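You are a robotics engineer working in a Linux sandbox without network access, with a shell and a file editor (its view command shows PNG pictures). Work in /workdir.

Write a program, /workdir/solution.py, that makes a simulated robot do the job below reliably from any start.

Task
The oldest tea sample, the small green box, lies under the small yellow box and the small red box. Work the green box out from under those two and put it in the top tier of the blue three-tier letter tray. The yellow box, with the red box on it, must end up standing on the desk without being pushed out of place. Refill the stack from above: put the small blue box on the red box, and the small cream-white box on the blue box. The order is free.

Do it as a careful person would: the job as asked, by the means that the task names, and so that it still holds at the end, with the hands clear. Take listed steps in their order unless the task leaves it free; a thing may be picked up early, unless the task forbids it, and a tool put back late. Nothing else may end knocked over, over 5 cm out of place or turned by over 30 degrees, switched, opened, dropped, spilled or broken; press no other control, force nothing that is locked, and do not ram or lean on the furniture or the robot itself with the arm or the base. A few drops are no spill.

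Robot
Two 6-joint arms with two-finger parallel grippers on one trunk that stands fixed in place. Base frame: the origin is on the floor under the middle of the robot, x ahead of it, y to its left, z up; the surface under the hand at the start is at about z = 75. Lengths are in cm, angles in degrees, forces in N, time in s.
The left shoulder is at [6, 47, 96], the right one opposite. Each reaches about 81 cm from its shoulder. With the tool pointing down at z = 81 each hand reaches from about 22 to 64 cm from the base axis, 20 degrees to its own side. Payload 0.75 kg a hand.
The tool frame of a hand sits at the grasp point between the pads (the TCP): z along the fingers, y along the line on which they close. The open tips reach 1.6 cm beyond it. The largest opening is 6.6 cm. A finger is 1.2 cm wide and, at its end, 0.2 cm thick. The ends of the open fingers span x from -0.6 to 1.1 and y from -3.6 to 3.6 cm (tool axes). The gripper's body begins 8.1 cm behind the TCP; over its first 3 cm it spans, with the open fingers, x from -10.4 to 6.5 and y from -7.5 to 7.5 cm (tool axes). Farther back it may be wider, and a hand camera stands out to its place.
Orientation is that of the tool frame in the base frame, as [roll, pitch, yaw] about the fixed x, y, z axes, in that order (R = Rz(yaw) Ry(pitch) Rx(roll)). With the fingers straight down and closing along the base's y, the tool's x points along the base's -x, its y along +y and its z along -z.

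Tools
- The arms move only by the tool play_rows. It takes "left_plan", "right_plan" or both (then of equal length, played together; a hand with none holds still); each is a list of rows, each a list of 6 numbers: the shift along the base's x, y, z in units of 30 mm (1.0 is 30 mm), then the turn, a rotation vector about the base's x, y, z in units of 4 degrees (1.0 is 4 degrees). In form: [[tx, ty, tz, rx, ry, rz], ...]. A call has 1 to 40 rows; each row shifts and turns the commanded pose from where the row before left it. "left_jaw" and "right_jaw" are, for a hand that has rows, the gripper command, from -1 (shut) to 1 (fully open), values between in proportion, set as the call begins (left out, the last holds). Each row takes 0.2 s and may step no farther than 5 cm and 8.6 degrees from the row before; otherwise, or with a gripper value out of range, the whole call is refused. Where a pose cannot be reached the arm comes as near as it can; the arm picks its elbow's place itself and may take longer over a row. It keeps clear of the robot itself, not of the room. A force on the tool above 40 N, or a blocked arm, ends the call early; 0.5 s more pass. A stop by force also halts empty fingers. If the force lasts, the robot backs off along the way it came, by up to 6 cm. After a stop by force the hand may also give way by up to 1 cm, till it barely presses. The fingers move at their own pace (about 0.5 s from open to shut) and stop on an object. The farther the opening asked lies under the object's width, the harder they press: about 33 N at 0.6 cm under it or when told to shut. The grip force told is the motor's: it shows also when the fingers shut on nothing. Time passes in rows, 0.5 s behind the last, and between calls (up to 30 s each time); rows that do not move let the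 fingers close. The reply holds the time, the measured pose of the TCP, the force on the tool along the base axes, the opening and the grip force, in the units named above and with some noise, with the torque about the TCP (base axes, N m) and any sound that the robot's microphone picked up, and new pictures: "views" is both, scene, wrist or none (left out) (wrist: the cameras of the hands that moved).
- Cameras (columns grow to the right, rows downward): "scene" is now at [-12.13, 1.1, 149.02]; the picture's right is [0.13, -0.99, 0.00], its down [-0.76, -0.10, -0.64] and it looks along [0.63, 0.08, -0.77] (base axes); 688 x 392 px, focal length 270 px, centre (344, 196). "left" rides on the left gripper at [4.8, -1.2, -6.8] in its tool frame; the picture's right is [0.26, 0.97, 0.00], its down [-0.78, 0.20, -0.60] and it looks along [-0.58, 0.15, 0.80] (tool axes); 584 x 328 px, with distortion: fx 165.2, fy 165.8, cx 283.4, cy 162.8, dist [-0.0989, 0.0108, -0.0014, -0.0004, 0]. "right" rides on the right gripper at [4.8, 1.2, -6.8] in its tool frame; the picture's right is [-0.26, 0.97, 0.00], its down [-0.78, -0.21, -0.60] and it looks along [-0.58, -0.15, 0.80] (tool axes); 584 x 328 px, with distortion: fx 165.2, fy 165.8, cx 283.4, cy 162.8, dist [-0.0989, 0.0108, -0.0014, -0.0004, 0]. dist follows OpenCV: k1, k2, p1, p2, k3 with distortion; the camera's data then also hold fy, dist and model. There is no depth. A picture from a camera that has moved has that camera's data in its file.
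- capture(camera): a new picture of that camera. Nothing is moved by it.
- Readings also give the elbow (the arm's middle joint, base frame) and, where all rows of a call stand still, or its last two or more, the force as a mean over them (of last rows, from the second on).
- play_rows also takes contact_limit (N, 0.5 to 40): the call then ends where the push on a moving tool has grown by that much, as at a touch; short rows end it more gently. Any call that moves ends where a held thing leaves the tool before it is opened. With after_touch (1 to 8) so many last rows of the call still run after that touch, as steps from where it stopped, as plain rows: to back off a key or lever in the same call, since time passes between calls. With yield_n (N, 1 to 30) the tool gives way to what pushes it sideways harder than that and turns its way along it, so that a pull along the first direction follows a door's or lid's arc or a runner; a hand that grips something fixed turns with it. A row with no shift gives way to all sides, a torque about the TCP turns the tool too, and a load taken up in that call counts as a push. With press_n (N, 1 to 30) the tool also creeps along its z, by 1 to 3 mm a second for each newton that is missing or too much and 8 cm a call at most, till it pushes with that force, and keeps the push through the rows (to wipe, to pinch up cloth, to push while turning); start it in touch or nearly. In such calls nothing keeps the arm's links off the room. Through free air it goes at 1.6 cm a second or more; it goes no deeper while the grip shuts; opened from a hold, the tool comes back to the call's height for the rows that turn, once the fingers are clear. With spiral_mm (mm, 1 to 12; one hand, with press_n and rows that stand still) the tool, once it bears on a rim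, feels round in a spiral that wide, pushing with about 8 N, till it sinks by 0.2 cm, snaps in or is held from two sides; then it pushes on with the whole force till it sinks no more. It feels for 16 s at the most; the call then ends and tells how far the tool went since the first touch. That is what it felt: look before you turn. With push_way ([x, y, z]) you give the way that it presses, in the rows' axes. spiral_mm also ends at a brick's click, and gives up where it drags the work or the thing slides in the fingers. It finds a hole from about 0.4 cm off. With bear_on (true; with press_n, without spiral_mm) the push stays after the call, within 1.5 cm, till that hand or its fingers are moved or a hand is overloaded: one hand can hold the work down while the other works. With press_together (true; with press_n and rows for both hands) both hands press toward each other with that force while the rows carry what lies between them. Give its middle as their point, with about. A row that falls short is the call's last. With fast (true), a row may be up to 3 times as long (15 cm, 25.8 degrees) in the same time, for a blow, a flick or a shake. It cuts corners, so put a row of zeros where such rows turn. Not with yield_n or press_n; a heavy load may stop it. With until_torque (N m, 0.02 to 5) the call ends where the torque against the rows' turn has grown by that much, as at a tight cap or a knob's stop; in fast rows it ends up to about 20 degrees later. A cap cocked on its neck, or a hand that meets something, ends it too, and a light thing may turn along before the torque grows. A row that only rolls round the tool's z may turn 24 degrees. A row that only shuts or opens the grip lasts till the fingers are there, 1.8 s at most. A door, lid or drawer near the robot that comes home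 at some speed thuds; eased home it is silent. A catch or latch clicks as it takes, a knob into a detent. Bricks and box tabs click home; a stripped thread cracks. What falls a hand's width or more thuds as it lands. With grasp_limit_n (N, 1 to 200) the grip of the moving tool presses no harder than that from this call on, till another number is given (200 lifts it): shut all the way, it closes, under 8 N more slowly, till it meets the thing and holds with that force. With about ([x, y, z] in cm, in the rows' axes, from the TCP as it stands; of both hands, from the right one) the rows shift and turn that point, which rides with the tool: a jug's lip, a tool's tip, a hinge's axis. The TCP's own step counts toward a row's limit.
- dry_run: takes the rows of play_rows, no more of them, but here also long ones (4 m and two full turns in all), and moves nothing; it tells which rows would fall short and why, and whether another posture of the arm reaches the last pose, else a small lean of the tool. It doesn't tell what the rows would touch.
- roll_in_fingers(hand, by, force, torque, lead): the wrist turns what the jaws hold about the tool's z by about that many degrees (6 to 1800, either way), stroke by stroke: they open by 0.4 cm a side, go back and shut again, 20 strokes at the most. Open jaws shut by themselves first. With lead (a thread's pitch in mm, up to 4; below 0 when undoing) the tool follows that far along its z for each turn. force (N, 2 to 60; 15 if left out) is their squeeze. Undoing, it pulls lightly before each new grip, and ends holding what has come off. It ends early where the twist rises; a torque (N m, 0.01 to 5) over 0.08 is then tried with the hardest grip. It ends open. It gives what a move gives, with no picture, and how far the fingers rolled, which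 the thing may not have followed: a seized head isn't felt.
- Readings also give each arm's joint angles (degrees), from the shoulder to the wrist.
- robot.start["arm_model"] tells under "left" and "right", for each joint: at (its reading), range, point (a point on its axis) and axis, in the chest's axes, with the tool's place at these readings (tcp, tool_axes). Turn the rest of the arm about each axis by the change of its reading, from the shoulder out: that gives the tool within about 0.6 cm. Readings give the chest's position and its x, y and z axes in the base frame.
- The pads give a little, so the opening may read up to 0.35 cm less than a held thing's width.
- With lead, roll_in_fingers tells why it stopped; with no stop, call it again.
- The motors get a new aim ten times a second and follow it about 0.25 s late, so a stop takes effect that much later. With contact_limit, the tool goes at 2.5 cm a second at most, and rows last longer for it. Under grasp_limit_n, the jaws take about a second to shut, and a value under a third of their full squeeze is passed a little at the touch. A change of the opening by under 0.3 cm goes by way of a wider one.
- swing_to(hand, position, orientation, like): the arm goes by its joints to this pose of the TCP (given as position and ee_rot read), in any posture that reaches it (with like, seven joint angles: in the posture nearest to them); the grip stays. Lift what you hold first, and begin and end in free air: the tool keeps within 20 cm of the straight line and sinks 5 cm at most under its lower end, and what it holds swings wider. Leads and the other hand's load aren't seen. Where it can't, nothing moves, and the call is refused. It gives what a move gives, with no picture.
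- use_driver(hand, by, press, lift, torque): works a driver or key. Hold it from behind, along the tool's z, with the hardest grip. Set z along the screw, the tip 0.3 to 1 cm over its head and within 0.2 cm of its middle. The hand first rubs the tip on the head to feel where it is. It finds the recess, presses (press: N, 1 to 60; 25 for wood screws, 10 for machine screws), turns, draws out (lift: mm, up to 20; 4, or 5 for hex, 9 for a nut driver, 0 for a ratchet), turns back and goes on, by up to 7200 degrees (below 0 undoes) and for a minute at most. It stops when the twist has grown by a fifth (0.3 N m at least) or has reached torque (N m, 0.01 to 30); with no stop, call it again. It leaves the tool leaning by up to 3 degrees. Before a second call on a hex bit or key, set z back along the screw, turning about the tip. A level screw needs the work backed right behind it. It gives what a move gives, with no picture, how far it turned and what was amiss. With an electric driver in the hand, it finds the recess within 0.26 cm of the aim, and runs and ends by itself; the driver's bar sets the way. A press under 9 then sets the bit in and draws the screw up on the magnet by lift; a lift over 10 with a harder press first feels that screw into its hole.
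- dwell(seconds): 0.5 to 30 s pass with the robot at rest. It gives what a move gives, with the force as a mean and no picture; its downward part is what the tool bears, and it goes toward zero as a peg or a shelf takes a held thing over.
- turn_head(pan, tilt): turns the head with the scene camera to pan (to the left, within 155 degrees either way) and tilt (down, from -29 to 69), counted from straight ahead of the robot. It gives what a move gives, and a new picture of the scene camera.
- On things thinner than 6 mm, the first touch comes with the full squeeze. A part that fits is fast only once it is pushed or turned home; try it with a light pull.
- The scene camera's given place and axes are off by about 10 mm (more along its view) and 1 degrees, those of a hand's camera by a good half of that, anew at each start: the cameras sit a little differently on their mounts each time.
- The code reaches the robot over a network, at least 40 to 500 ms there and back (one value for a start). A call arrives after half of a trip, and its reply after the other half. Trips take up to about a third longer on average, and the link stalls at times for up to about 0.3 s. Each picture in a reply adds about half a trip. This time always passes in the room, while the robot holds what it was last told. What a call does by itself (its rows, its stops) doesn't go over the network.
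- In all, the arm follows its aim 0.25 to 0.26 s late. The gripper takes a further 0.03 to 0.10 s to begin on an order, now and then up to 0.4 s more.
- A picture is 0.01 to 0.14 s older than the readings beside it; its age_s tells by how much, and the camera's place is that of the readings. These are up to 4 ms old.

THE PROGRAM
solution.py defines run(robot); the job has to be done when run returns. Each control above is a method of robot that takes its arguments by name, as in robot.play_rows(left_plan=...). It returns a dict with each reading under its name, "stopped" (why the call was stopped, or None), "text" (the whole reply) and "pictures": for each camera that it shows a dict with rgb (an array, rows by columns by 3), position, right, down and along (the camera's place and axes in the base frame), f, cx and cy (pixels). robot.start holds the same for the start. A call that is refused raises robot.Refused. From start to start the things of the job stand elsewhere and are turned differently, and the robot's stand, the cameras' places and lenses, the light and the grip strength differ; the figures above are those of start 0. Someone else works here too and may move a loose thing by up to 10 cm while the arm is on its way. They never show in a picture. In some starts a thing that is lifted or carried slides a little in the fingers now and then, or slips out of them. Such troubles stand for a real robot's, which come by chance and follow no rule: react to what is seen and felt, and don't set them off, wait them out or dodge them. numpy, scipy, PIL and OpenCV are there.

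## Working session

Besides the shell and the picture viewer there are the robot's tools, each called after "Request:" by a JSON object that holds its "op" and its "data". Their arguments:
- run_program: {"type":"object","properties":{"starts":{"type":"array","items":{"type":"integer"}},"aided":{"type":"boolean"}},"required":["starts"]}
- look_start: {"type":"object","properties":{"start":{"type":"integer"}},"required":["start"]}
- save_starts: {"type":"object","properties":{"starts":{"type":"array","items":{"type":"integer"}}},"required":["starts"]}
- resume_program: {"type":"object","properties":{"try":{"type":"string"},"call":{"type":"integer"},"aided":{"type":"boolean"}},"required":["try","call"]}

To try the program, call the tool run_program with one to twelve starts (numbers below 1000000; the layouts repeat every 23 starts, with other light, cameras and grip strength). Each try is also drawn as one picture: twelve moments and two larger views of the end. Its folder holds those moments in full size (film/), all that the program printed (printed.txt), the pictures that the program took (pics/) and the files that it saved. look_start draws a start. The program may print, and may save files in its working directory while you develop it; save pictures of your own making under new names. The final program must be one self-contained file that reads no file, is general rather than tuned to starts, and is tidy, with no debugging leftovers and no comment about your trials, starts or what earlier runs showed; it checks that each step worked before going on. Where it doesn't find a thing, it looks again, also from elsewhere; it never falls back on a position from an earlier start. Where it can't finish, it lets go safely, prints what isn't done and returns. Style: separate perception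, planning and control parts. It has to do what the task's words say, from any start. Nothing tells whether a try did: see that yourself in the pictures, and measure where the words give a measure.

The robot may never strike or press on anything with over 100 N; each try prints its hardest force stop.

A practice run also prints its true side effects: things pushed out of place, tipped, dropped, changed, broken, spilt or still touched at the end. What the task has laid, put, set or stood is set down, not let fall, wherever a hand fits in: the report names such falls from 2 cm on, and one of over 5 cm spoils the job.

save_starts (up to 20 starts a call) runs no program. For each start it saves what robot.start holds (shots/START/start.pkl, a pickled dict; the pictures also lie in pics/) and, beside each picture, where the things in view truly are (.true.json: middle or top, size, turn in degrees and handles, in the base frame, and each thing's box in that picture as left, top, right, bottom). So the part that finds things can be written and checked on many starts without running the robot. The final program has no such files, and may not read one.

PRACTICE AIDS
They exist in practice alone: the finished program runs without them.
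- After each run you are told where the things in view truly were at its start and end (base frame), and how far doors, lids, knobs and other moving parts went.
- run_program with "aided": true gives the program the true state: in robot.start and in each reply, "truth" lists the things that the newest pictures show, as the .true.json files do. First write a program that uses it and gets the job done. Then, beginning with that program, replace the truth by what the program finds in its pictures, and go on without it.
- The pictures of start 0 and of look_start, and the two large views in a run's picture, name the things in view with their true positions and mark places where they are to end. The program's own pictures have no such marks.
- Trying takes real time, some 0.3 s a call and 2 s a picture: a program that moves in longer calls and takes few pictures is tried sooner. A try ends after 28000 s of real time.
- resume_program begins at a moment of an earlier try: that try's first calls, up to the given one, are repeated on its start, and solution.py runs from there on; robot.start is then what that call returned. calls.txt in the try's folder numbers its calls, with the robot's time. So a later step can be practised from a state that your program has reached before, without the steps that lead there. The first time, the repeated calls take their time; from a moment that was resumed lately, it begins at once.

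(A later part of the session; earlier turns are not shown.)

```bash
cd /workdir && cat src/c_planning.py
```

```text
# ======================================================================================
# Planning
# ======================================================================================

SHOULDER = {"left": np.array([6.0, 47.0, 96.0]), "right": np.array([6.0, -47.0, 96.0])}
UPPER_ARM, FOREARM, HAND_LENGTH = 30.6, 30.0, 20.0
FOREARM_RADIUS = 3.0
LONGEST_REACH = 59.6        # from shoulder to wrist
LOWEST_ELBOW = 101.3        # the shoulder's joint ends there
TOO_DEAR = 9.0              # a plan that costs more is not carried out


def tool(position, azimuth, tilt):
    """A hand's pose: fingers down, then swung forward by tilt towards the azimuth."""
    return frame(position, rot([0, 0, azimuth]) @ rot([0, 180 - tilt, 0]))


def hand_points(opening):
    """Points on a hand's surface, in the tool frame."""
    depths = np.linspace(FINGER[0, 0], TIP, 13)
    x0, x1, y0, y1 = (np.interp(depths, FINGER[:, 0], column) for column in FINGER.T[1:])
    fingers = [np.c_[x, side * (opening / 2 + y), depths]
               for side in (-1, 1) for x in (x0, (x0 + x1) / 2, x1) for y in (y0, y1)]
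    return np.vstack(fingers + [apply(part.pose, shell(part.parts[0][1])) for part in HOUSINGS])


SHOVING_GAP = 2.5
HAND_POINTS, SHOVING_POINTS = hand_points(OPEN), hand_points(SHOVING_GAP)


def clearance(poses, points, obstacles):
    """For each pose, the least distance between the points that ride on it and the obstacles."""
    poses = np.asarray(poses)
    placed = points @ np.swapaxes(poses[..., :3, :3], -1, -2) + poses[..., None, :3, 3]
    return np.min([thing.distance(placed).min(-1) for thing in obstacles], axis=0)


def room_cost(room, wanted=2.5, least=0.6):
    """Nothing where there is ample room, more as it gets tight, and steeply more below the least."""
    return np.maximum(wanted - room, 0) ** 2 + 40 * np.maximum(least - room, 0)


class Limb:
    """An arm as the planner knows it: its reach, and how its hand lies off its readings."""

    def __init__(self, side):
        self.side = side
        self.error = np.zeros(6)    # a shift in the base frame, a turn in the tool frame

    def as_read(self, poses):
        """The readings at which the hand would truly have these poses."""
        poses = np.array(poses)
        poses[..., :3, 3] -= self.error[:3]
        poses[..., :3, :3] = poses[..., :3, :3] @ rot(-self.error[3:])
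        return poses

    def linkage(self, reads):
        """For these readings: the level axis on which shoulder and elbow turn, the elbow, the wrist."""
        shoulder = SHOULDER[self.side]
        out = reads[..., :3, 3] - HAND_LENGTH * reads[..., :3, 2] - shoulder
        span = np.linalg.norm(out, axis=-1, keepdims=True)
        axis = unit(np.cross(UP, out))
        along = np.minimum((span ** 2 + UPPER_ARM ** 2 - FOREARM ** 2) / (2 * span), UPPER_ARM)
        elbow = (along * out + np.sqrt(UPPER_ARM ** 2 - along ** 2) * np.cross(out, axis)) / span
        return axis, shoulder + elbow, shoulder + out

    def posture(self, poses):
        """For each pose: the reach to spare (cm; negative also near a joint's stop) and the bend
        of the wrist (degrees; a nearly straight wrist is ill controlled)."""
        reads = self.as_read(poses)
        axis, elbow, wrist = self.linkage(reads)
        span = np.linalg.norm(wrist - SHOULDER[self.side], axis=1)
        forearm = unit(wrist - elbow)
        turn = np.stack([np.cross(axis, forearm), axis, forearm], 1) @ reads[:, :3, :3]
        bend = np.degrees(np.arccos(np.clip(turn[:, 2, 2], -1, 1)))
        roll = np.degrees(np.arctan2(turn[:, 1, 2], turn[:, 0, 2]))
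        spin = np.degrees(np.arctan2(turn[:, 2, 1], -turn[:, 2, 0]))
        joints = np.min([118 - bend, 130 - abs(roll), 165 - abs(spin)], axis=0) / 5
        return np.min([LONGEST_REACH - span, span - 22, elbow[:, 2] - LOWEST_ELBOW, joints], axis=0), bend

    def forearm_room(self, poses, obstacles):
        """For each pose, the least distance between the forearm and the obstacles."""
        _, elbow, wrist = self.linkage(self.as_read(poses))
        points = np.linspace(elbow, wrist, 12)
        return np.min([thing.distance(points).min(0) for thing in obstacles], axis=0) - FOREARM_RADIUS

    def cost(self, poses):
        """For each pose, how awkward it is for the arm."""
        spare, bend = self.posture(poses)
        return (0.5 * room_cost(spare, 1.8, 0) + (np.maximum(5 - spare, 0) / 5) ** 2
                + (np.maximum(30 - bend, 0) / 15) ** 2)

    def sweep(self, start, end, dip, pace):
        """Poses from start to end, turning the way round that keeps the wrist off its stop.

        Halfway, the fingers point lower by the dip."""
        yaws = []
        for pose in (start, end):
            out = pose[:3, 3] - HAND_LENGTH * pose[:3, 2] - SHOULDER[self.side]
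            azimuth = np.degrees(np.arctan2(out[1], out[0]))
            yaws.append(azimuth + wrap(heading(pose) - azimuth))
        turn = yaws[1] - yaws[0]
        step = difference(start, stepped(end, [0, 0, 0, 0, 0, -turn]))
        angle = np.hypot(np.linalg.norm(step[3:]) + np.pi * dip, turn) + np.linalg.norm(step[3:]) / 2
        count = int(max(np.linalg.norm(step[:3]), angle / 2) / pace) + 1
        return [stepped(stepped(start, step * share), [0, 0, 0, 0, 0, turn * share])
                @ frame(rotation=rot([0, dip * np.sin(np.pi * share), 0]))
                for share in np.arange(1, count + 1) / count]

    def route(self, start, goal, points, obstacles, pace):
        """Poses from start to goal: up or back, across and down, no farther out than clear passage
        needs. They keep off a straight wrist, through which the arm would come out twisted."""
        best = np.inf, None
        rises = (0, 3, 6, 10, 15)
        for way in sorted(itertools.product((0, 6), rises, rises, (0, 15, 30)), key=sum):
            if best[0] < 0.03 * sum(way):
                break
            first, last = offset(start, way[0], 0, way[1]), offset(goal, 0, 0, way[2])
            across = self.sweep(first, last, way[3], pace)
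            spare, bend = self.posture([first] * any(way[:2]) + across)
            cost = 0.03 * sum(way) + 4 * max(0, -spare.min()) + (max(0, 24 - bend.min()) / 6) ** 2
            if cost < best[0]:
                cost += room_cost(min(clearance([first] + across, points, obstacles).min(),
                                      self.forearm_room(across, obstacles).min()), 3.5)
            if cost < best[0] and not (way[0] and self.scrapes(start, first, points, obstacles)):
                best = cost, between(start, first, pace) + across + between(last, goal, pace)
        return best[1]

    @staticmethod
    def scrapes(start, end, points, obstacles):
        """Whether the straight way leads the hand closer to anything that it is close to."""
        path = [start] + between(start, end, 1.0)
        rooms = np.array([clearance(path, points, [thing]) for thing in obstacles])
        return (rooms.min(1) < np.minimum(rooms[:, 0] - 0.05, 2)).any()


@dataclass
class Goal:
    """Where a box may be set down: its poses on a base (None for the desk), and their costs."""
    base: str
    poses: np.ndarray
    hovers: np.ndarray      # the box's pose just before each set-down
    costs: np.ndarray

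    def origin(self, world):
        return world[self.base].pose if self.base else np.eye(4)


def on_box(base):
    """On top of a box, in line with it as far as the arm allows."""
    turns = np.array([0, -8, 8, -16, 16, -24, 24])
    poses = np.array([level((0, 0, 2 * BOX[2]), flip + turn) for flip in (0, 180) for turn in turns])
    return Goal(base, poses, frame(3.5 * UP) @ poses, np.tile(np.abs(turns) / 8, 2))


def in_tray():
    """On the floor of the top tier. Far out, the box may touch down with its far edge first."""
    options = []
    for yaw, pitch in itertools.product(range(0, 360, 10), (0, 4, 8, 12)):
        flat = level((0, 0, TOP_FLOOR + BOX[2]), yaw)
        pose = flat @ tipped(pitch)
        corners = np.vstack([tea_box("green", either).corners()[:, :2] for either in (flat, pose)])
        for place in itertools.product(range(-7, 8), range(-10, 11), [0]):
            room = (TIER[:2] - 0.4 - np.abs(corners + place[:2])).min()
            if room > 1.2:
                options.append((shifted(pose, place), shifted(flat, place + (TOP_RIM - TOP_FLOOR + 2) * UP),
                                room_cost(room) + (pitch / 10) ** 2))
    return Goal("tray", *map(np.array, zip(*options)))


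def on_desk(world, colour, keep_free):
    """On a free part of the desk, from which the box is easily taken up again.

    One that has swung in the fingers may touch down on an edge, and settle from there."""
    middle = np.array([37.0, world["tray"].place[1] - 10, DESK + BOX[2]])
    ways = itertools.product(range(-10, 11, 2), range(-4, 21, 2), (-20, 0, 20, 160, 180, 200))
    poses = np.array([level(middle + (x, y, 0), yaw) for x, y, yaw in ways])
    room = clearance(poses, BOX_POINTS, world.obstacles(colour) + keep_free)
    costs = room_cost(room, 6.0, 2.5) / 4 + np.linalg.norm(poses[:, :3, 3] - middle, axis=1) / 20
    pitches = (0, -12, 12, -24, 24, -36, 36)
    poses = np.vstack([poses @ tipped(pitch) for pitch in pitches])
    return Goal(None, poses, frame(3.5 * UP) @ poses, np.hstack([costs + abs(pitch) / 6 for pitch in pitches]))


def plan_set_down(limb, grip, goal, world, colour):
    """The cheapest of the goal's poses for a box with that pose in the hand: its cost and index."""
    hands, hovers = (goal.origin(world) @ poses @ inverse(grip) for poses in (goal.poses, goal.hovers))
    bounds = goal.costs + np.maximum(limb.cost(hands), limb.cost(hovers))
    obstacles = world.obstacles(colour, None if goal.base == "tray" else goal.base)
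    order = np.argsort(bounds)[:1200]
    best = np.inf, None
    for chunk in (order[first:first + 60] for first in range(0, len(order), 60)):
        if bounds[chunk[0]] > min(best[0] - 0.15, TOO_DEAR) and best[1] is not None:
            break
        costs = bounds[chunk] + room_cost(clearance(hands[chunk], HAND_POINTS, obstacles), wanted=2.2)
        if costs.min() < best[0]:
            best = costs.min(), chunk[costs.argmin()]
    return best


@dataclass
class Grasp:
    """A way to take a box by its long sides, from one end (flip 0) or from the other (180)."""
    flip: float
    tilt: float
    back: float     # of the TCP from the box's middle, towards the hand
    up: float
    lean: float     # of the way in

    def pose(self, box, distance=0.0):
        """The hand's pose that far out on its way in."""
        out = distance * rot([0, -self.lean, 0])[:, 2]
        return box.pose @ level((0, 0, 0), self.flip) @ tool(out + (-self.back, 0, self.up), 0, self.tilt)

    def grip(self):
        """The box's pose in the hand."""
        return inverse(tool((-self.back, 0, self.up), 0, self.tilt))

    def entry(self, top=BOX[2]):
        """How far out the fingertips stand just clear of that height over the box's middle."""
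        lowest = apply(inverse(self.grip()), HAND_POINTS)[:, 2].min()
        return (top + 0.8 - lowest) / np.cos(np.radians(self.lean))


def plan_grasp(limbs, world, colour, goal, failed=()):
    """The cheapest way to take a box so that it can be set down at the goal: cost, limb, grasp.

    Grasps that are turned like one of the failed poses of a hand cost more."""
    box, obstacles = world[colour], world.obstacles(colour)
    options = []
    for flip, tilt, back, up in itertools.product((0, 180), range(-20, 51, 10), (-1, 0.5, 1.5, 2.2), (0.7, 1.4)):
        grasp = Grasp(flip, tilt, back, up, tilt / 2)
        path = [grasp.pose(box, distance) for distance in (0, 3, 7)]
        own = (room_cost(clearance(path, HAND_POINTS, obstacles).min(), least=0.9) + ((tilt - 35) / 40) ** 2
               + 0.1 * (back - np.sin(np.radians(tilt))) ** 2 + 0.3 * (up - 0.7)
               + sum(np.linalg.norm(difference(pose, path[0])[3:]) < 15 for pose in failed))
        options += [(own + limb.cost(path).max() + room_cost(limb.forearm_room(path, obstacles).min()), limb, grasp)
                    for limb in limbs]
    best, set_downs = (TOO_DEAR, None, None), {}
    for cost, limb, grasp in sorted(options, key=lambda option: option[0]):
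        if cost > best[0] - 0.1:
            break
        key = limb.side, grasp.tilt, grasp.back, grasp.up
        if key not in set_downs:
            set_downs[key] = plan_set_down(limb, grasp.grip(), goal, world, colour)[0]
        if cost + set_downs[key] < best[0]:
            best = cost + set_downs[key], limb, grasp
    return best


def plan_shove(limbs, world, colour, goal, lane=()):
    """How to slide a box that is hemmed in, or in a lane that must be free, to where it can be taken.

    Returns the limb, the hand's pose with its tips on the box, and the shift; None if there is no way."""
    box, obstacles = world[colour], world.obstacles(colour)
    shifts = np.array([length * rot([0, 0, azimuth])[:, 0]
                       for length in (3, 4.5, 6, 8, 10, 13) for azimuth in range(0, 360, 15)])
    paths = np.array([[shifted(box.pose, share * shift) for share in np.linspace(0, 1, 8)] for shift in shifts])
    rooms = clearance(paths, BOX_POINTS, obstacles)
    costs = 0.3 * np.linalg.norm(shifts, axis=1) + 0.1 * np.maximum(7 - rooms[:, -1], 0) ** 2
    costs[rooms.min(1) < min(rooms[0, 0] - 0.1, 1.5)] = np.inf
    costs[paths[:, -1, 1, 3] < min(world["tray"].place[1] - TIER[1], box.place[1] - 0.1)] = np.inf
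    if len(lane):
        costs += [room_cost(box.at(pose).distance(lane).min(), 3.0, 2.0) for pose in paths[:, -1]]
    for index in np.argsort(costs)[:12]:
        shift = shifts[index]
        if costs[index] > 2 * TOO_DEAR or goal and plan_grasp(limbs, world.having(box.at(paths[index, -1])), colour, goal)[0] > 5:
            continue
        options = []
        for limb, azimuth, tilt in itertools.product(limbs, range(0, 360, 15), (0, 15, 30)):
            hand = tool(box.place + BOX[2] * UP - unit(shift), azimuth, tilt) @ frame((0, 0, -TIP))
            path = [shifted(hand, way) for way in (5 * UP, 0, shift / 2, shift)]
            room = min(clearance(path, SHOVING_POINTS, obstacles).min(), limb.forearm_room(path, obstacles).min())
            options.append((room_cost(room) + limb.cost(path).max() + (tilt / 30) ** 2
                            + abs(hand[:3, 1] @ unit(shift)), limb, hand))
        cost, limb, hand = min(options, key=lambda option: option[0])
        if cost < TOO_DEAR:
            return limb, hand, shift
    return None


def plan_vantages(limb, pose, nearest, points, obstacles, merit):
    """Three poses about the given one, at least so far behind it, from which a hand may look; the best first."""
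    ways = np.array(list(itertools.product(nearest + np.arange(0, 19, 3), (-10, -6, 0, 6, 10), (0, 3))))
    poses = np.array([offset(pose, *way) for way in ways])
    room = np.minimum(clearance(poses, points, obstacles), limb.forearm_room(poses, obstacles))
    costs = (limb.cost(poses) + room_cost(room, 2.5, 1.0) + 0.1 * np.linalg.norm(ways, axis=1)
             + 0.2 * np.maximum(-10 - poses[:, 1, 3], 0) - [merit(pose) for pose in poses])
    for _ in range(3):
        best = costs.argmin()
        yield poses[best]
        costs += 3 * (np.linalg.norm(ways - ways[best], axis=1) < 5)
```

```bash
cd /workdir && cat src/d_control.py && cat dev_tail.py
```

```text
# ======================================================================================
# Control
# ======================================================================================

ROW = np.repeat([3.0, 4.0], 3)      # what 1.0 in a row stands for
STILL = [0.0] * 6
SOFTNESS = np.array([0.39, 0.2])    # degrees by which shoulder and elbow trail their aim for each N m
SQUEEZE = 15.0                      # N; the fingers' full force can crush a box


class Trouble(Exception):
    """A step did not work out."""


class Slipped(Trouble):
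    """What a hand held has left it."""

    def __init__(self, arm):
        super().__init__(f"the {arm.held.colour} box slipped out of the {arm.side} hand")
        self.arm = arm


class Arm(Limb):
    """One arm. Its poses are true ones, as far as its camera has told them from its readings."""

    def __init__(self, robot, side):
        super().__init__(side)
        self.robot = robot
        self.partner = None
        self.note(robot.start)
        self.view = View(robot.start["pictures"][side])     # its camera's latest picture
        self.mount = inverse(self.read) @ self.view.stated
        self.calibrated = False
        self.doubt = spread(0.7, 3.0)
        self.load = []      # the box in the fingers and any that stands on it, in the tool frame

    def note(self, reply):
        turn = Rotation.from_euler("xyz", reply[self.side + "_ee_rot"], degrees=True)
        self.read = frame(reply[self.side + "_position"], turn.as_matrix())
        self.opening = reply[self.side + "_width"]
        self.twisted = reply[self.side + "_joint angles"][5] < -10      # the wrist is bent the wrong way
        self.force = np.array(reply.get(self.side + "_mean force", reply[self.side + "_wrist_force"]))

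    @property
    def pose(self):
        return frame(self.read[:3, 3] + self.error[:3], self.read[:3, :3] @ rot(self.error[3:]))

    @property
    def held(self):
        return self.load[0] if self.load else None

    @property
    def gripping(self):
        return 2 * BOX[1] - 0.7 < self.opening < 2 * BOX[1] + 0.25

    @property
    def bite(self):
        """How far the fingertips reach in over the sides of the held box."""
        return -self.held.distance(TIP * UP)

    def holding_at(self, pose):
        """The hand's pose that gives the held box this pose."""
        return pose @ inverse(self.held.pose)

    def parts(self):
        return hand_parts(self.pose, self.opening) + [box.moved(self.pose) for box in self.load]

    def points(self):
        return np.vstack([HAND_POINTS] + [apply(box.pose, BOX_POINTS) for box in self.load])

    def miss(self, target):
        """How far the hand is from the target: distance and angle."""
        step = difference(self.pose, target)
        return np.linalg.norm(step[:3]), np.linalg.norm(step[3:])

    # ---- its camera

    def snap(self):
        self.view = View(self.send([STILL] * 2, views="wrist")["pictures"][self.side])

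    def camera(self):
        return Guess(self.pose @ self.mount, self.doubt, self.pose[:3, 3])

    def correct(self, motion, doubt):
        """Takes in what a picture has told of the hand's true pose."""
        pose = motion @ self.pose
        self.error = np.r_[pose[:3, 3] - self.read[:3, 3], rotvec(self.read[:3, :3].T @ pose[:3, :3])]
        self.doubt = np.maximum(doubt, spread(0.1, 0.4))

    # ---- friction: shoulder and elbow stay put till their aim leads them by enough

    def angles(self, read):
        axis, elbow, wrist = self.linkage(read)
        links = np.array([elbow - SHOULDER[self.side], wrist - elbow])
        upper, fore = np.degrees(np.arctan2(links @ np.cross(axis, UP), links[:, 2]))
        return np.array([upper, fore - upper])

    def lead(self):
        """How far the aims of shoulder and elbow now lead them, as their torques tell."""
        axis, elbow, wrist = self.linkage(self.read)
        return -SOFTNESS * (np.cross(wrist - [SHOULDER[self.side], elbow], self.force) @ axis) / 100

    def lead_needed(self, read, turn):
        """The lead at which shoulder and elbow turn on that way."""
        reach = np.linalg.norm((self.linkage(read)[2] - SHOULDER[self.side])[:2])
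        return SOFTNESS * np.where(turn > 0, (0.6 + 0.03 * reach, 1.4), (-0.8 - 0.06 * reach, -1.9))

    def aim(self, read, lead):
        """The command that leads the joints by so much; never one that would stretch the arm straight."""
        axis, elbow, _ = self.linkage(read)
        shoulder, elbow = (twist(np.r_[0, 0, 0, angle * axis], pivot)
                           for angle, pivot in zip(lead, (SHOULDER[self.side], elbow)))
        aim = shoulder @ elbow @ read
        out = self.linkage(aim)[2] - SHOULDER[self.side]
        return shifted(aim, unit(out) * min(0, LONGEST_REACH + 0.4 - np.linalg.norm(out)))

    # ---- moving

    def order(self, control, **arguments):
        """Gives the robot an order, and takes in its reply."""
        try:
            reply = control(**arguments)
        except self.robot.Refused as refusal:
            raise Trouble(f"the {self.side} arm refused a move: {refusal}") from None
        for arm in (self, self.partner):
            arm.note(reply)
        for arm in (self, self.partner):
            if arm.load and not arm.gripping:
                raise Slipped(arm)
        return reply

    def send(self, rows, **options):
        return self.order(self.robot.play_rows, **{self.side + "_plan": rows}, **options)

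    def swing(self, pose):
        """Goes to the pose by the joints, into a posture like the one that the arm began with."""
        angles = Rotation.from_matrix(pose[:3, :3]).as_euler("xyz", degrees=True)
        self.doubt = spread(0.7, 3.0)
        self.order(self.robot.swing_to, hand=self.side, position=pose[:3, 3].tolist(), orientation=angles.tolist(),
                   like=list(self.robot.start[self.side + "_joint angles"]))

    def follow(self, aims, **options):
        """Plays the steps between the aims; returns whether they were stopped early."""
        rows = [(difference(*pair) / ROW).tolist() for pair in itertools.pairwise(aims)] + [STILL] * 2
        for first in range(0, len(rows), 40):
            reply = self.send(rows[first:first + 40], **options)
            if reply["stopped"] or "out of reach" in reply["text"]:
                self.send([STILL] * 3)
                return True
        return False

    def play(self, poses):
        """Moves through the poses, counting from where the hand is and making up for friction.

        Returns whether it was stopped early."""
        path, lead = [self.read] + list(self.as_read(poses)), self.lead()
        aims = [self.aim(self.read, lead)]
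        for before, after in itertools.pairwise(path):
            turn = self.angles(after) - self.angles(before)
            last, lead = lead, np.where(np.abs(turn) > 0.06, self.lead_needed(after, turn), lead)
            if np.abs(lead - last).max() > 0.4:
                aims.append(self.aim(before, lead))
            aims.append(self.aim(after, lead))
            step = difference(before, after)
            growth = spread(0.02, 0.07) * (np.linalg.norm(step[:3]) + np.linalg.norm(step[3:]) / 2)
            self.doubt = np.minimum(self.doubt + growth, spread(0.7, 3.0))
        return self.follow(aims)

    def move(self, target, pace=2.0, within=0.3, tries=3):
        """Moves straight to the target and makes up what the soft joints leave short."""
        stops = 0
        for _ in range(tries):
            stops += self.play(between(self.pose, target, pace))
            distance, angle = self.miss(target)
            if stops > 1 or (distance < within and angle < 6 * within):
                return

    def feel_to(self, target, within=0.25):
        """Moves to the target in stages so short that the soft joints can't press hard on anything.

        Returns False where something holds the hand back."""
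        stages = between(self.pose, target, 1.9)
        for stage in stages:
            self.move(stage, pace=0.6, within=within if stage is stages[-1] else 0.45, tries=2)
            if self.miss(stage)[0] > 0.75:
                return False
        return True

    def touch_down(self, target):
        """Sinks a little past the target, till something bears the hand, and stops pressing on it.

        Returns whether anything does."""
        for depth in (0.4, 0.9, 1.4):
            self.move(shifted(target, -depth * UP), pace=0.4, tries=1)
            short = self.pose[2, 3] - target[2, 3] + depth
            if short > 0.25:
                self.follow([self.read, shifted(self.read, short * UP)])
                return True
        return False

    def slide(self, shift, force):
        """Sinks onto the level surface just below, and moves over it while pressing down on it."""
        path = [self.read] * 9 + between(self.read, shifted(self.read, shift), 0.4)
        self.follow(path, press_n=force, push_way=[0, 0, -1])

    def set_jaw(self, opening):
        self.send([STILL] * 6, grasp_limit_n=SQUEEZE, **{self.side + "_jaw": 2 * opening / OPEN - 1})


# ---- development logging
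import pickle, time, traceback
np.set_printoptions(precision=2, suppress=True, linewidth=220)
LOG = []; CALLS = []
import builtins
def print(*a):
    with open('trace.txt', 'a') as f: builtins.print(*a, file=f)
    if not str(a[0]).startswith(('  ', 'LOOK', '>')): builtins.print(*a)
def _desc(P):
    return '(%.2f %.2f %.2f az%.1f t%.1f)' % (*P[:3, 3], heading(P), np.degrees(np.arcsin(-P[2, 0])))
class _Robot:
    def __init__(s, robot):
        s.robot, s.start, s.Refused, s.n, s.last = robot, robot.start, robot.Refused, 0, robot.start
    def __getattr__(s, name):
        def call(**kw):
            s.n += 1; s.last = getattr(s.robot, name)(**kw)
            for k, v in s.last.items():
                if v and (k in ('stopped', 'heard') or 'out of reach' in k): print('  !! #%d' % s.n, k[:12], str(v)[:170])
            CALLS.append((name, kw, {k: v for k, v in s.last.items() if k not in ('pictures',)}))
            return s.last
        return call
_why = ['']
_play = Arm.play
def _play2(self, poses):
    try:
        return _play(self, poses)
    finally:
        r = self.robot.last; d = difference(poses[-1], self.pose)
        print('  #%d t%.0f %s n%d to %s miss %s %s F%s w%.2f %s %s' % (self.robot.n, r['time_s'], self.side[0], len(poses), _desc(poses[-1]), d[:3], d[3:].round(1), self.force.round(0), self.opening, "", _why[0])); _why[0] = ''
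Arm.play = _play2
_jaw = Arm.set_jaw
def _jaw2(self, opening):
    p = self.pose; _jaw(self, opening)
    print('  #%d jaw %s %.1f -> w%.2f moved %s F%s' % (self.robot.n, self.side[0], opening, self.opening, difference(p, self.pose), self.force.round(0)), self.robot.last[self.side + '_gripper_force'])
Arm.set_jaw = _jaw2
_init = View.__init__
def _init2(self, picture):
    _init(self, picture); self.picture = picture
View.__init__ = _init2
_observe = World.observe
def _observe2(self, view, camera, blockers=(), sought=()):
    import copy
    before = copy.deepcopy(self); t0 = time.process_time()
    out = _observe(self, view, camera, blockers, sought)
    LOG.append(dict(picture=view.picture, camera=camera, blockers=blockers, sought=sought, before=before, after=copy.deepcopy(self), motion=out[1], seen=list(out[0]), depth=view.free_depth.astype('f2'), n=_JOB[0].robot.n,
                    held=[b.moved(out[1] @ a.pose) for a in _JOB[0].arms for b in a.load if np.allclose(a.pose[:3, 3], camera.pivot)], hand=[(a.pose, a.mount, a.opening) for a in _JOB[0].arms if np.allclose(a.pose[:3, 3], camera.pivot)]))
    print('LOOK %d #%d' % (len(LOG) - 1, _JOB[0].robot.n), difference(frame(camera.pivot), out[1] @ frame(camera.pivot)), ' '.join('%s[s%.2f n%d %.1f %.1f %.0f]' % (g[0], out[0][g[0]].support, out[0][g[0]].seen, *self[g[0]].place[:2], heading(self[g[0]].pose)) for g in self.groups if g[0] in out[0]), 'cpu %.1f' % (time.process_time() - t0))
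    return out
World.observe = _observe2
_singly = World.fit_singly
def _singly2(self, view, camera, colours, hands):
    _singly(self, view, camera, colours, hands)
    if 'yellow' in colours: builtins.print('pair', *[(self[c].place - _JOB[0].home[:3, 3])[:2] for c in colours])
    print('   singly', *[(c, self[c].place[:2], round(heading(self[c].pose))) for c in colours])
World.fit_singly = _singly2
_refit = refit_load
def refit_load(view, mount, boxes):
    out = _refit(view, mount, boxes)
    print('   held', boxes[0].colour, None if out is boxes else difference(boxes[0].pose, out[0].pose))
    return out
def _trace(cls, name):
    f = getattr(cls, name)
    def g(self, *a, **k):
        print('>', name, *[x.side if isinstance(x, Arm) else x if isinstance(x, (str, Grasp)) else '' for x in a])
        try:
            return f(self, *a, **k)
        except Trouble as t:
            if not hasattr(t, 'told'): print('> TROUBLE', name, t); t.told = 1
            raise
    setattr(cls, name, g)
for _n in [n for n, f in vars(Job).items() if callable(f) and n not in ('__init__', 'hands', 'look', 'overlook', 'travel', 'park', 'sight', 'next_step', 'obstacles', 'stands_right', 'face_front', 'attempt', 'goal_of', 'aside', 'release', 'line_up', 'looks_at', 'let_go') and not isinstance(f, staticmethod)]:
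    _trace(Job, _n)
_JOB = []
_jinit = Job.__init__
def _jinit2(self, robot):
    _JOB[:] = [self]; _jinit(self, robot)
Job.__init__ = _jinit2
_run = run
def _plain(x):
    if isinstance(x, World): return ('World', {k: _plain(v) for k, v in x.things.items()}, x.groups, x.lost)
    if isinstance(x, Thing): return ('Thing', type(x).__name__, x.colour, x.pose, x.parts, x.doubt)
    if isinstance(x, Guess): return ('Guess', x.pose, x.sigma, x.pivot)
    if isinstance(x, list): return [_plain(v) for v in x]
    return x
def run(robot):
    LOG.clear(); CALLS[:] = [('start', {}, {k: v for k, v in robot.start.items() if k != 'pictures'})]
    try:
        _run(_Robot(robot))
    except Exception:
        print('  ', traceback.format_exc()); print('CRASH', traceback.format_exc().strip().splitlines()[-1])
    finally:
        import gzip
        pickle.dump(CALLS, open('calls.pkl', 'wb'))
        pickle.dump([{k: _plain(v) for k, v in e.items()} for e in LOG], gzip.open('looks.pkl.gz', 'wb', 1))
```

```bash
cd /workdir && cat src/e_task.py
```

```text
# ======================================================================================
# The job
# ======================================================================================

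# What each box is to stand on in the end, in the order of work; None is the stack's place on the desk.
BASES = {"green": "tray", "yellow": None, "red": "yellow", "blue": "red", "white": "blue"}
# How far a box of the stack may stand off its place, and be turned.
TOLERANCES = {"yellow": (1.1, 12), "red": (0.8, 12), "blue": (1.5, 30), "white": (1.5, 30)}
PARKED = {"left": tool((32, 31, 107), 0, 0), "right": tool((30, -33, 107), 0, 0)}
LOOKOUTS = [("right", tool((34, -9, 101), 0, -5)), ("right", tool((36, -16, 99), 50, 15)),
            ("right", tool((25, 3, 99), 0, 45)), ("right", tool((50, -7, 108), 25, 45)),
            ("left", tool((34, 8, 103), -40, 15))]
HOLD = Grasp(0, -10, -0.5, 1.7, 0)      # of the yellow box, from above, astride the red one
PULL = Grasp(0, 50, 2.5, 1.7, 4)        # of the green box, from the front
EASE = np.array([3.8, 0, 2.0])          # how far the upper boxes are eased off the green one
# The green box's way out from under them, first along the desk and then up: shift and yaw.
WAY_OUT = [level((0, 0, 0.35), 0), level((0, 3, 0.35), 4), level((0, 7.8, 0.35), 14)]
WAY_UP = [level((-0.3, 8.3, 4.8), 17), level((-5, 8.3, 8.3), 17)]
LEAST_BITE = 1.3        # with less, the yellow box is not held safely for long
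MOST_STEPS, MOST_TROUBLES = 60, 14


class Job:
    def __init__(self, robot):
        self.robot = robot
        self.arms = self.holder, self.puller = [Arm(robot, side) for side in HANDS]
        self.holder.partner, self.puller.partner = self.puller, self.holder
        self.world = World()
        for pile in (("green", "yellow", "red"), ("blue",), ("white",)):
            self.world.add_pile(pile, frame((0, 0, DESK + BOX[2])), (1.0, 5.0))
        self.world.add(letter_tray(frame((0, 0, DESK))))
        self.world.lost = set(self.world.things)
        self.home = None        # the pose of the stack's lowest box
        self.done = set()       # boxes that were seen to stand where they belong
        self.checked = False    # whether all was looked over since the last box was set down
        self.failed_grasps = {colour: [] for colour in BASES}

    # ---- looking

    def look(self, arm, *sought):
        """Updates the hand, its load and the world from the hand's camera; returns what was seen."""
        arm.snap()
        if arm.load:
            arm.view.mask_hand(arm.mount, arm.opening)
            arm.load = refit_load(arm.view, arm.mount, arm.load)
        arm.view.mask_hand(arm.mount, arm.opening, arm.load)
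        seen, motion, doubt = self.world.observe(arm.view, arm.camera(), arm.partner.parts(), sought)
        arm.correct(motion, doubt)
        return set(seen)

    def overlook(self, *sought):
        """Updates the world from the head's camera; returns what was seen."""
        view = View(self.robot.turn_head(pan=0, tilt=52)["pictures"]["scene"])
        camera = Guess(view.stated, spread(1.0, 1.0), view.stated[:3, 3])
        return set(self.world.observe(view, camera, self.holder.parts() + self.puller.parts(), sought)[0])

    def sight(self, arm, colour):
        """Looks at a box that must be where it is believed to be."""
        if colour not in self.look(arm):
            self.world.lost.update(self.world.group_of(colour))
            raise Trouble(f"the {colour} box is not seen where it was")

    def looks_at(self, arm, colours, pose, nearest=-6):
        """Looks at these things from one vantage about the pose after another, yielding what is seen."""
        def merit(hand):
            return min(arm.view.extent(hand @ arm.mount, self.world[colour], [PLATE] + self.world.placed(colour))
                       for colour in colours) ** 0.5

        arm.view.mask_hand(arm.mount, arm.opening, arm.load)
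        for vantage in plan_vantages(arm, pose, nearest, arm.points(), self.obstacles(arm),
                                     lambda hand: min(merit(hand), 7)):
            self.travel(arm, vantage)
            yield self.look(arm)

    def calibrate(self, arm):
        """Finds the camera's true place on the hand; against another background if need be."""
        mount = calibrate(arm.view, arm.mount, arm.opening)
        if mount is None:
            arm.move(stepped(arm.pose, [1, 2 * np.sign(arm.pose[1, 3]), 0, 0, 0, 15]), tries=1)
            arm.snap()
            raise Trouble(f"the {arm.side} camera does not show its fingertips clearly")
        arm.mount, arm.calibrated = mount, True

    def search(self, colours):
        """Looks for these things with the head's camera, and then closer with the hands'."""
        world, unsure, sought = self.world, set(colours), self.world.lost.intersection(colours)
        for arm in self.arms:
            if not arm.load:
                self.park(arm)
        far_off = {colour for colour in unsure - sought if world.under(colour) == "tray"} | {"tray"}
        unseen = unsure - self.overlook(*sought)
        for side, lookout in LOOKOUTS:
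            arm = self.arms[HANDS.index(side)]
            if arm.load or not unseen | (unsure - far_off):
                continue
            if not arm.partner.load:
                self.park(arm.partner)
            if clearance([lookout], HAND_POINTS, self.obstacles(arm))[0] > 2:
                self.travel(arm, lookout)
                seen = self.look(arm, *(sought & unsure))
                unseen, unsure = unseen - seen, unsure - seen
        if unseen:
            world.lost |= unseen
            for colour in sorted(unseen) if self.home is not None else ():
                world.add(world.remove(colour))
            raise Trouble("not found: " + ", ".join(sorted(unseen)))
        world.regroup()
        if self.home is None:
            self.home = level(world["green"].place, wrap(heading(world["green"].pose), 180))
            world.fixed.append(CLUTTER.moved(frame(self.home[:3, 3])))
        self.done = {colour for colour in BASES.keys() & world.things.keys()
                     if self.stands_right(colour, 2 if colour in self.done else 1)}

    def stands_right(self, colour, leniency=1):
        """Whether the box, as last seen, stands where it belongs."""
        base = BASES[colour]
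        if self.world.under(colour) != base or base == "tray":
            return self.world.under(colour) == base
        distance, angle = TOLERANCES[colour]
        off = inverse(self.world[base].pose if base else self.home) @ self.world[colour].pose
        return np.linalg.norm(off[:2, 3]) < distance * leniency and abs(wrap(heading(off), 180)) < angle

    def check(self):
        self.search(self.world.things)
        self.checked = True

    # ---- moving

    def obstacles(self, arm):
        return [DESKTOP] + self.world.obstacles() + arm.partner.parts()

    def travel(self, arm, goal):
        """Takes the hand to about that pose, round or over what is in the way."""
        for _ in range(3):
            stopped = arm.play(arm.route(arm.pose, goal, arm.points(), self.obstacles(arm), 3.0))
            if arm.twisted:
                break
            if arm.miss(goal)[0] < (2 if stopped else 4):
                return
        raise Trouble(f"the {arm.side} arm did not get through")

    def untwist(self, arm):
        """Lifts the hand well clear of everything, and brings the arm back into its usual posture."""
        arm.move(frame((*np.minimum(arm.pose[:2, 3], (32, np.inf)), 114), arm.pose[:3, :3]), tries=1)
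        arm.swing(shifted(PARKED[arm.side], 5 * UP))

    def park(self, arm):
        if arm.miss(PARKED[arm.side])[0] > 4:
            self.travel(arm, PARKED[arm.side])

    def withdraw(self, arm):
        """Opens the hand and lifts it from around whatever stands between its fingers."""
        if arm.opening < OPEN - 0.2:
            arm.set_jaw(OPEN)
        for _ in range(3):
            arm.move(offset(arm.pose, 0.3, 0, 3.5), pace=1.0, tries=1)

    def line_up(self, arm, colour, grasp, entry):
        """Comes in towards a grasp, looking as it goes, and ends in line with the box."""
        world = self.world
        arm.move(grasp.pose(world[colour], entry + 5.5), within=0.6)
        self.look(arm)
        for before, distance in itertools.pairwise(entry + np.array([5.5, 2.3, 0, 0, 0])):
            aside, turned = arm.miss(grasp.pose(world[colour], before))
            if aside > 5 or turned > 25:
                raise Trouble(f"the {colour} box stands otherwise than it seemed to")
            if aside > 1:
                arm.move(grasp.pose(world[colour], before), tries=1)
            arm.move(grasp.pose(world[colour], distance), within=0.12 if distance == entry else 0.6)
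            self.sight(arm, world.group_of(colour)[-1])
            off = inverse(grasp.pose(world[colour], distance)) @ arm.pose
            if distance == entry and abs(off[1, 3]) < 0.12 and np.linalg.norm(rotvec(off[:3, :3])) < 2:
                return
        if arm.miss(grasp.pose(world[colour], entry))[0] > 1:
            raise Trouble(f"the {arm.side} hand does not come in line with the {colour} box")

    def take(self, arm, colour, grasp):
        """Lines up with the box, slides the fingers down both its sides, and shuts them."""
        world = self.world
        pile = [colour] + world.above(colour)
        entry = grasp.entry((2 * len(pile) - 1) * BOX[2])
        self.line_up(arm, colour, grasp, entry)
        box = world[colour]
        if arm.feel_to(grasp.pose(box)):
            arm.set_jaw(0)
        if not arm.gripping:
            arm.set_jaw(OPEN)
            arm.move(grasp.pose(box, entry + 3), pace=1.0, tries=2)
            world[world.group_of(colour)[0]].doubt = (1.0, 8.0)
            raise Trouble(f"the fingers did not get round the {colour} box")
        # The fingers have centred and squared the box; its depth and pitch are as they were.
        grip = inverse(arm.pose) @ box.pose @ level((0, 0, 0), grasp.flip)
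        pitch = rotvec(grip[:3, :3] @ grasp.grip()[:3, :3].T)[1]
        grip = frame(grip[:3, 3] * (1, 0, 1), rot([0, pitch, 0]) @ grasp.grip()[:3, :3])
        into_hand = grip @ inverse(box.pose @ level((0, 0, 0), grasp.flip))
        arm.load = [world.remove(member).moved(into_hand) for member in pile]
        arm.load[0] = arm.held.at(grip)
        self.done.difference_update(pile)

    def release(self, arm, pose, doubt):
        """Counts the hand's load as standing on its own again, at about that pose."""
        self.world.add_pile([box.colour for box in arm.load], pose, doubt)
        arm.load, self.checked = [], False

    def lower(self, arm, rest):
        """Lowers the held box till it is borne at that pose, and lets go of it."""
        above, target = arm.pose, arm.holding_at(rest)
        if not (arm.feel_to(shifted(target, UP), within=0.2) and arm.touch_down(target)):
            # Till a picture tells better, the box counts as having slid by as much as the hand fell short.
            slide = arm.pose[2, :3] * (target[2, 3] - arm.pose[2, 3])
            arm.load = [box.moved(frame(slide)) for box in arm.load]
            arm.move(above, pace=1.0, tries=2)
            raise Trouble(f"the {arm.held.colour} box did not touch down where it should")
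        pitch = np.degrees(np.arcsin(-rest[2, 0]))
        self.release(arm, rest @ inverse(tipped(pitch)), (0.5 + abs(pitch) / 40, 3.0 + abs(pitch) / 5))
        arm.set_jaw(OPEN)

    def inspect(self, arm, colour):
        """Makes sure that a box which was just set down, and any on it, stands where it belongs."""
        world = self.world
        pile = [colour] + world.above(colour)
        wanted = {*pile, BASES[colour]} - {None, "tray"}
        for seen in self.looks_at(arm, wanted, arm.pose):
            if wanted <= seen:
                world.fit_singly(arm.view, arm.camera(), pile, arm.partner.parts())
                world.regroup()
                self.done.update(filter(self.stands_right, pile))
                if self.done.issuperset(pile):
                    return
        world.lost.update(world.group_of(colour))
        raise Trouble(f"the {colour} box is not seen where it was set down")

    def lose_load(self, arm):
        """Notes that the hand's load has fallen, most likely straight down."""
        pose, colours = arm.pose @ arm.held.pose, [box.colour for box in arm.load]
        self.release(arm, level((*pose[:2, 3], DESK + BOX[2]), heading(pose)), (1.5, 10.0))
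        self.world.lost.update(colours)
        other = arm.partner
        if other.load and (other.pose @ other.held.pose)[2, 3] < DESK + BOX[2] + 1:
            self.lose_load(other)

    # ---- the steps

    def face_front(self, colour):
        """A box looks the same from both ends: takes the end towards the robot as its back."""
        box = self.world[colour]
        self.world.things[colour] = box.at(level(box.place, wrap(heading(box.pose), 180)))
        return self.world[colour]

    def stand_by(self):
        """Brings the right hand in front of the stack, and has it take its bearings there."""
        pose = PULL.pose(self.face_front("green"), 8) @ frame((0, 0, -6))
        if self.puller.miss(pose)[0] > 3:
            self.travel(self.puller, pose)
            self.look(self.puller)

    def ease(self):
        """Takes the yellow box, with the red one on it, and holds it just clear of what it stood on."""
        world, holder, puller = self.world, self.holder, self.puller
        yellow, green = self.face_front("yellow"), self.face_front("green")
        on_green = world.under("yellow") == "green"
        if on_green:
            hands = green.pose @ np.array(WAY_OUT + WAY_UP) @ inverse(PULL.grip())
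            lane = np.vstack([apply(hand, HAND_POINTS) for hand in hands])
            for colour in ("blue", "white"):
                if world[colour].distance(lane).min() < 1.2:
                    return self.shove(colour, None, lane)
            self.stand_by()
        else:
            self.park(puller)
        self.travel(holder, HOLD.pose(yellow, HOLD.entry(3 * BOX[2]) + 5.5))
        self.take(holder, "yellow", HOLD)
        stood = holder.pose @ holder.held.pose
        if on_green and np.linalg.norm(stood[:2, 3] - self.home[:2, 3]) < 1.5:
            self.home = level((*stood[:2, 3], DESK + BOX[2]), heading(stood))
        holder.move(shifted(holder.pose, EASE * UP), pace=0.5, within=0.25, tries=2)

    def pull(self):
        """Slides the green box out sideways from under the held ones, and lifts it."""
        holder, puller = self.holder, self.puller
        aloft = self.home @ frame(2 * BOX[2] * UP + EASE)
        for _ in range(3):
            holder.move(holder.holding_at(aloft), pace=0.7, within=0.2)
            self.look(holder)
            if holder.bite < LEAST_BITE:
                raise Trouble("the yellow box has slid in the fingers")
            if holder.miss(holder.holding_at(aloft))[0] < 0.6:
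                break
        self.stand_by()
        self.take(puller, "green", PULL)
        stood = puller.pose @ puller.held.pose
        out = (inverse(self.home) @ stood)[1, 3]
        origin = stood if out < 1.5 else self.home
        last = stood
        for station in [station for station in WAY_OUT if station[1, 3] > out - 1.5] + WAY_UP:
            puller.move(puller.holding_at(origin @ station), pace=0.7, within=0.3)
            if puller.miss(puller.holding_at(origin @ station))[0] > 1.2:
                puller.move(puller.holding_at(last), pace=0.7)
                self.release(puller, last, (1.0, 5.0))
                raise Trouble("the green box does not come free")
            if station[2, 3] < 1:
                last = origin @ station @ frame(-station[2, 3] * UP)

    def put_back(self):
        """Sets the yellow box, with the red one on it, back on the green one, to be taken anew."""
        holder, rest = self.holder, shifted(self.face_front("green").pose, 2 * BOX[2] * UP)
        self.look(holder)
        hover = holder.holding_at(shifted(rest, 2 * UP))
        holder.move(shifted(holder.pose, max(hover[2, 3] - holder.pose[2, 3], 0) * UP), pace=0.7, tries=1)
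        holder.move(hover, pace=0.7, tries=2)
        self.lower(holder, rest)
        self.withdraw(holder)
        self.world.regroup()
        self.done.add("red")

    def restore(self):
        """Sets the yellow box, with the red one on it, down where the stack stood."""
        holder = self.holder
        self.look(holder)
        hover = holder.holding_at(shifted(self.home, 3 * UP))
        if holder.miss(hover)[0] > 6:
            self.travel(holder, hover)
        holder.move(hover, pace=0.7, tries=2)
        self.lower(holder, self.home)
        self.withdraw(holder)
        self.inspect(holder, "yellow")

    def shove(self, colour, goal, lane=()):
        """Slides a box over the desk with the fingertips on its top."""
        world = self.world
        plan = plan_shove(self.arms, world, colour, goal, lane)
        if plan is None:
            world.lost.add(colour)
            raise Trouble(f"there is no way to get at the {colour} box")
        arm, hand, shift = plan
        hand = inverse(world[colour].pose) @ hand
        self.park(arm.partner)
        self.travel(arm, shifted(world[colour].pose @ hand, 7 * UP))
        arm.set_jaw(SHOVING_GAP)
        for height in (7, 3):
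            arm.move(shifted(world[colour].pose @ hand, height * UP))
            self.sight(arm, colour)
        arm.move(shifted(world[colour].pose @ hand, 1.3 * UP), pace=0.5, tries=1)
        start = arm.pose
        arm.slide(shift, 3)
        went = difference(start, arm.pose)[:3] * (1, 1, 0)
        world.things[colour] = tea_box(colour, shifted(world[colour].pose, went), (1.5, 10.0))
        arm.move(shifted(arm.pose, 7 * UP), tries=1)
        arm.set_jaw(OPEN)
        self.sight(arm, colour)

    def goal_of(self, colour):
        return in_tray() if BASES[colour] == "tray" else on_box(BASES[colour])

    def aside(self, colour):
        return on_desk(self.world, colour, [tea_box("yellow", self.home)])

    def transfer(self, colour, goal):
        """Takes a box to the goal. One that is awkward to take is first moved to a better place."""
        world, failed = self.world, self.failed_grasps[colour]
        cost, arm, grasp = plan_grasp(self.arms, world, colour, goal, failed)
        if cost > 5:
            aside = self.aside(colour)
            detour = plan_grasp(self.arms, world, colour, aside, failed)
            if detour[0] < cost - 3:
                (cost, arm, grasp), goal = detour, aside
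        if arm is None:
            return self.shove(colour, goal)
        self.park(arm.partner)
        failed.append(grasp.pose(world[colour]))
        self.travel(arm, grasp.pose(world[colour], grasp.entry() + 5.5))
        self.take(arm, colour, grasp)
        failed.pop()
        arm.move(shifted(arm.pose, 4 * UP), pace=1.0, tries=1)
        self.put(arm, goal)

    def put(self, arm, goal):
        """Carries the held box to the goal, lines it up there by sight, and sets it down."""
        world, colour = self.world, arm.held.colour

        def plan():
            cost, index = plan_set_down(arm, arm.held.pose, goal, world, colour)
            if cost > TOO_DEAR + 5:
                raise Trouble(f"the {arm.side} hand can't set the {colour} box down there")
            return goal.origin(world) @ goal.poses[index], arm.holding_at(goal.origin(world) @ goal.hovers[index])

        if not arm.partner.load:
            self.park(arm.partner)
        for nearest in {"tray": (13, 5), None: ()}.get(goal.base, (-6,)):
            if not any(goal.base in seen for seen in self.looks_at(arm, [goal.base], plan()[1], nearest)):
                world.lost.update(world.group_of(goal.base))
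                raise Trouble(f"the place for the {colour} box is not seen where it was")
        if goal.base is None:
            self.travel(arm, plan()[1])
        for _ in range(3):
            arm.move(plan()[1], within=0.4, tries=2)
            self.look(arm)
            rest, hover = plan()
            if arm.miss(hover)[0] < 1.5:
                break
        self.lower(arm, rest)
        arm.move(hover, pace=1.0, tries=2)
        if goal.base == BASES[colour]:
            self.inspect(arm, colour)

    def deliver(self, arm):
        """Puts the held box in its own place; failing that, on the desk, to be taken anew."""
        colour = arm.held.colour
        try:
            if BASES[colour] in self.world.lost or BASES[colour] not in self.done | {"tray"}:
                raise Trouble(f"the place for the {colour} box is not ready")
            self.put(arm, self.goal_of(colour))
        except Slipped:
            raise
        except Trouble:
            if not arm.load:
                raise
            self.put(arm, self.aside(colour))

    # ---- the order of work

    def next_step(self):
        """What is to be done next, going by what is known now; None when all is done."""
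        world, holder, puller = self.world, self.holder, self.puller
        for arm in self.arms:
            if not arm.calibrated:
                return partial(self.calibrate, arm)
            if not arm.load and arm.opening < OPEN - 0.2:
                return partial(self.withdraw, arm)
            if arm.twisted:
                return partial(self.untwist, arm)
        if holder.load and holder.held.colour == "yellow":
            if "green" in world.lost:
                return partial(self.search, ["green"])
            if puller.load or clearance([self.home], BOX_POINTS, [world["green"]])[0] > 0.5:
                return self.restore
            squarely = np.linalg.norm(world["green"].place - self.home[:3, 3]) < 1.5
            return self.put_back if holder.bite < LEAST_BITE and squarely else self.pull
        for arm in self.arms:
            if arm.load:
                return partial(self.deliver, arm)
        if world.lost:
            return partial(self.search, world.things if self.home is None else world.lost)
        for colour in BASES:
            if colour not in self.done:
                pile = [colour] + world.above(colour)
                if "yellow" in pile and set(world.above("yellow")) <= {"red"} & self.done:
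                    return self.ease
                if len(pile) > 1:
                    return partial(self.transfer, pile[-1], self.aside(pile[-1]))
                return partial(self.transfer, colour, self.goal_of(colour))
        return None if self.checked else self.check

    def attempt(self, step):
        """Takes one step; returns whether it went well."""
        try:
            step()
            return True
        except Trouble as trouble:
            print(trouble)
            if isinstance(trouble, Slipped):
                self.lose_load(trouble.arm)
            return False

    def let_go(self, arm):
        """Sets the hand's load down on whatever is below it, and opens the hand."""
        if arm.load:
            pose = arm.pose @ arm.held.pose
            place = self.home if arm.held.colour == "yellow" else pose
            below = level((*place[:2, 3], DESK + BOX[2]), heading(pose))
            arm.move(arm.holding_at(shifted(below, (pose[2, 3] - below[2, 3]) * UP)), pace=0.7)
            arm.feel_to(arm.holding_at(below))
            self.release(arm, arm.pose @ arm.held.pose, (1.0, 5.0))
            self.withdraw(arm)

    def work(self):
        troubles = 0
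        for _ in range(MOST_STEPS):
            if troubles >= MOST_TROUBLES or (step := self.next_step()) is None:
                break
            troubles += not self.attempt(step)
        for action, arm in itertools.product((self.let_go, self.park), self.arms):
            self.attempt(partial(action, arm))
        for colour, base in BASES.items():
            if colour not in self.done - self.world.lost:
                print(f"Not done: the {colour} box does not stand on the {base or 'desk'}.")


def run(robot):
    Job(robot).work()
```

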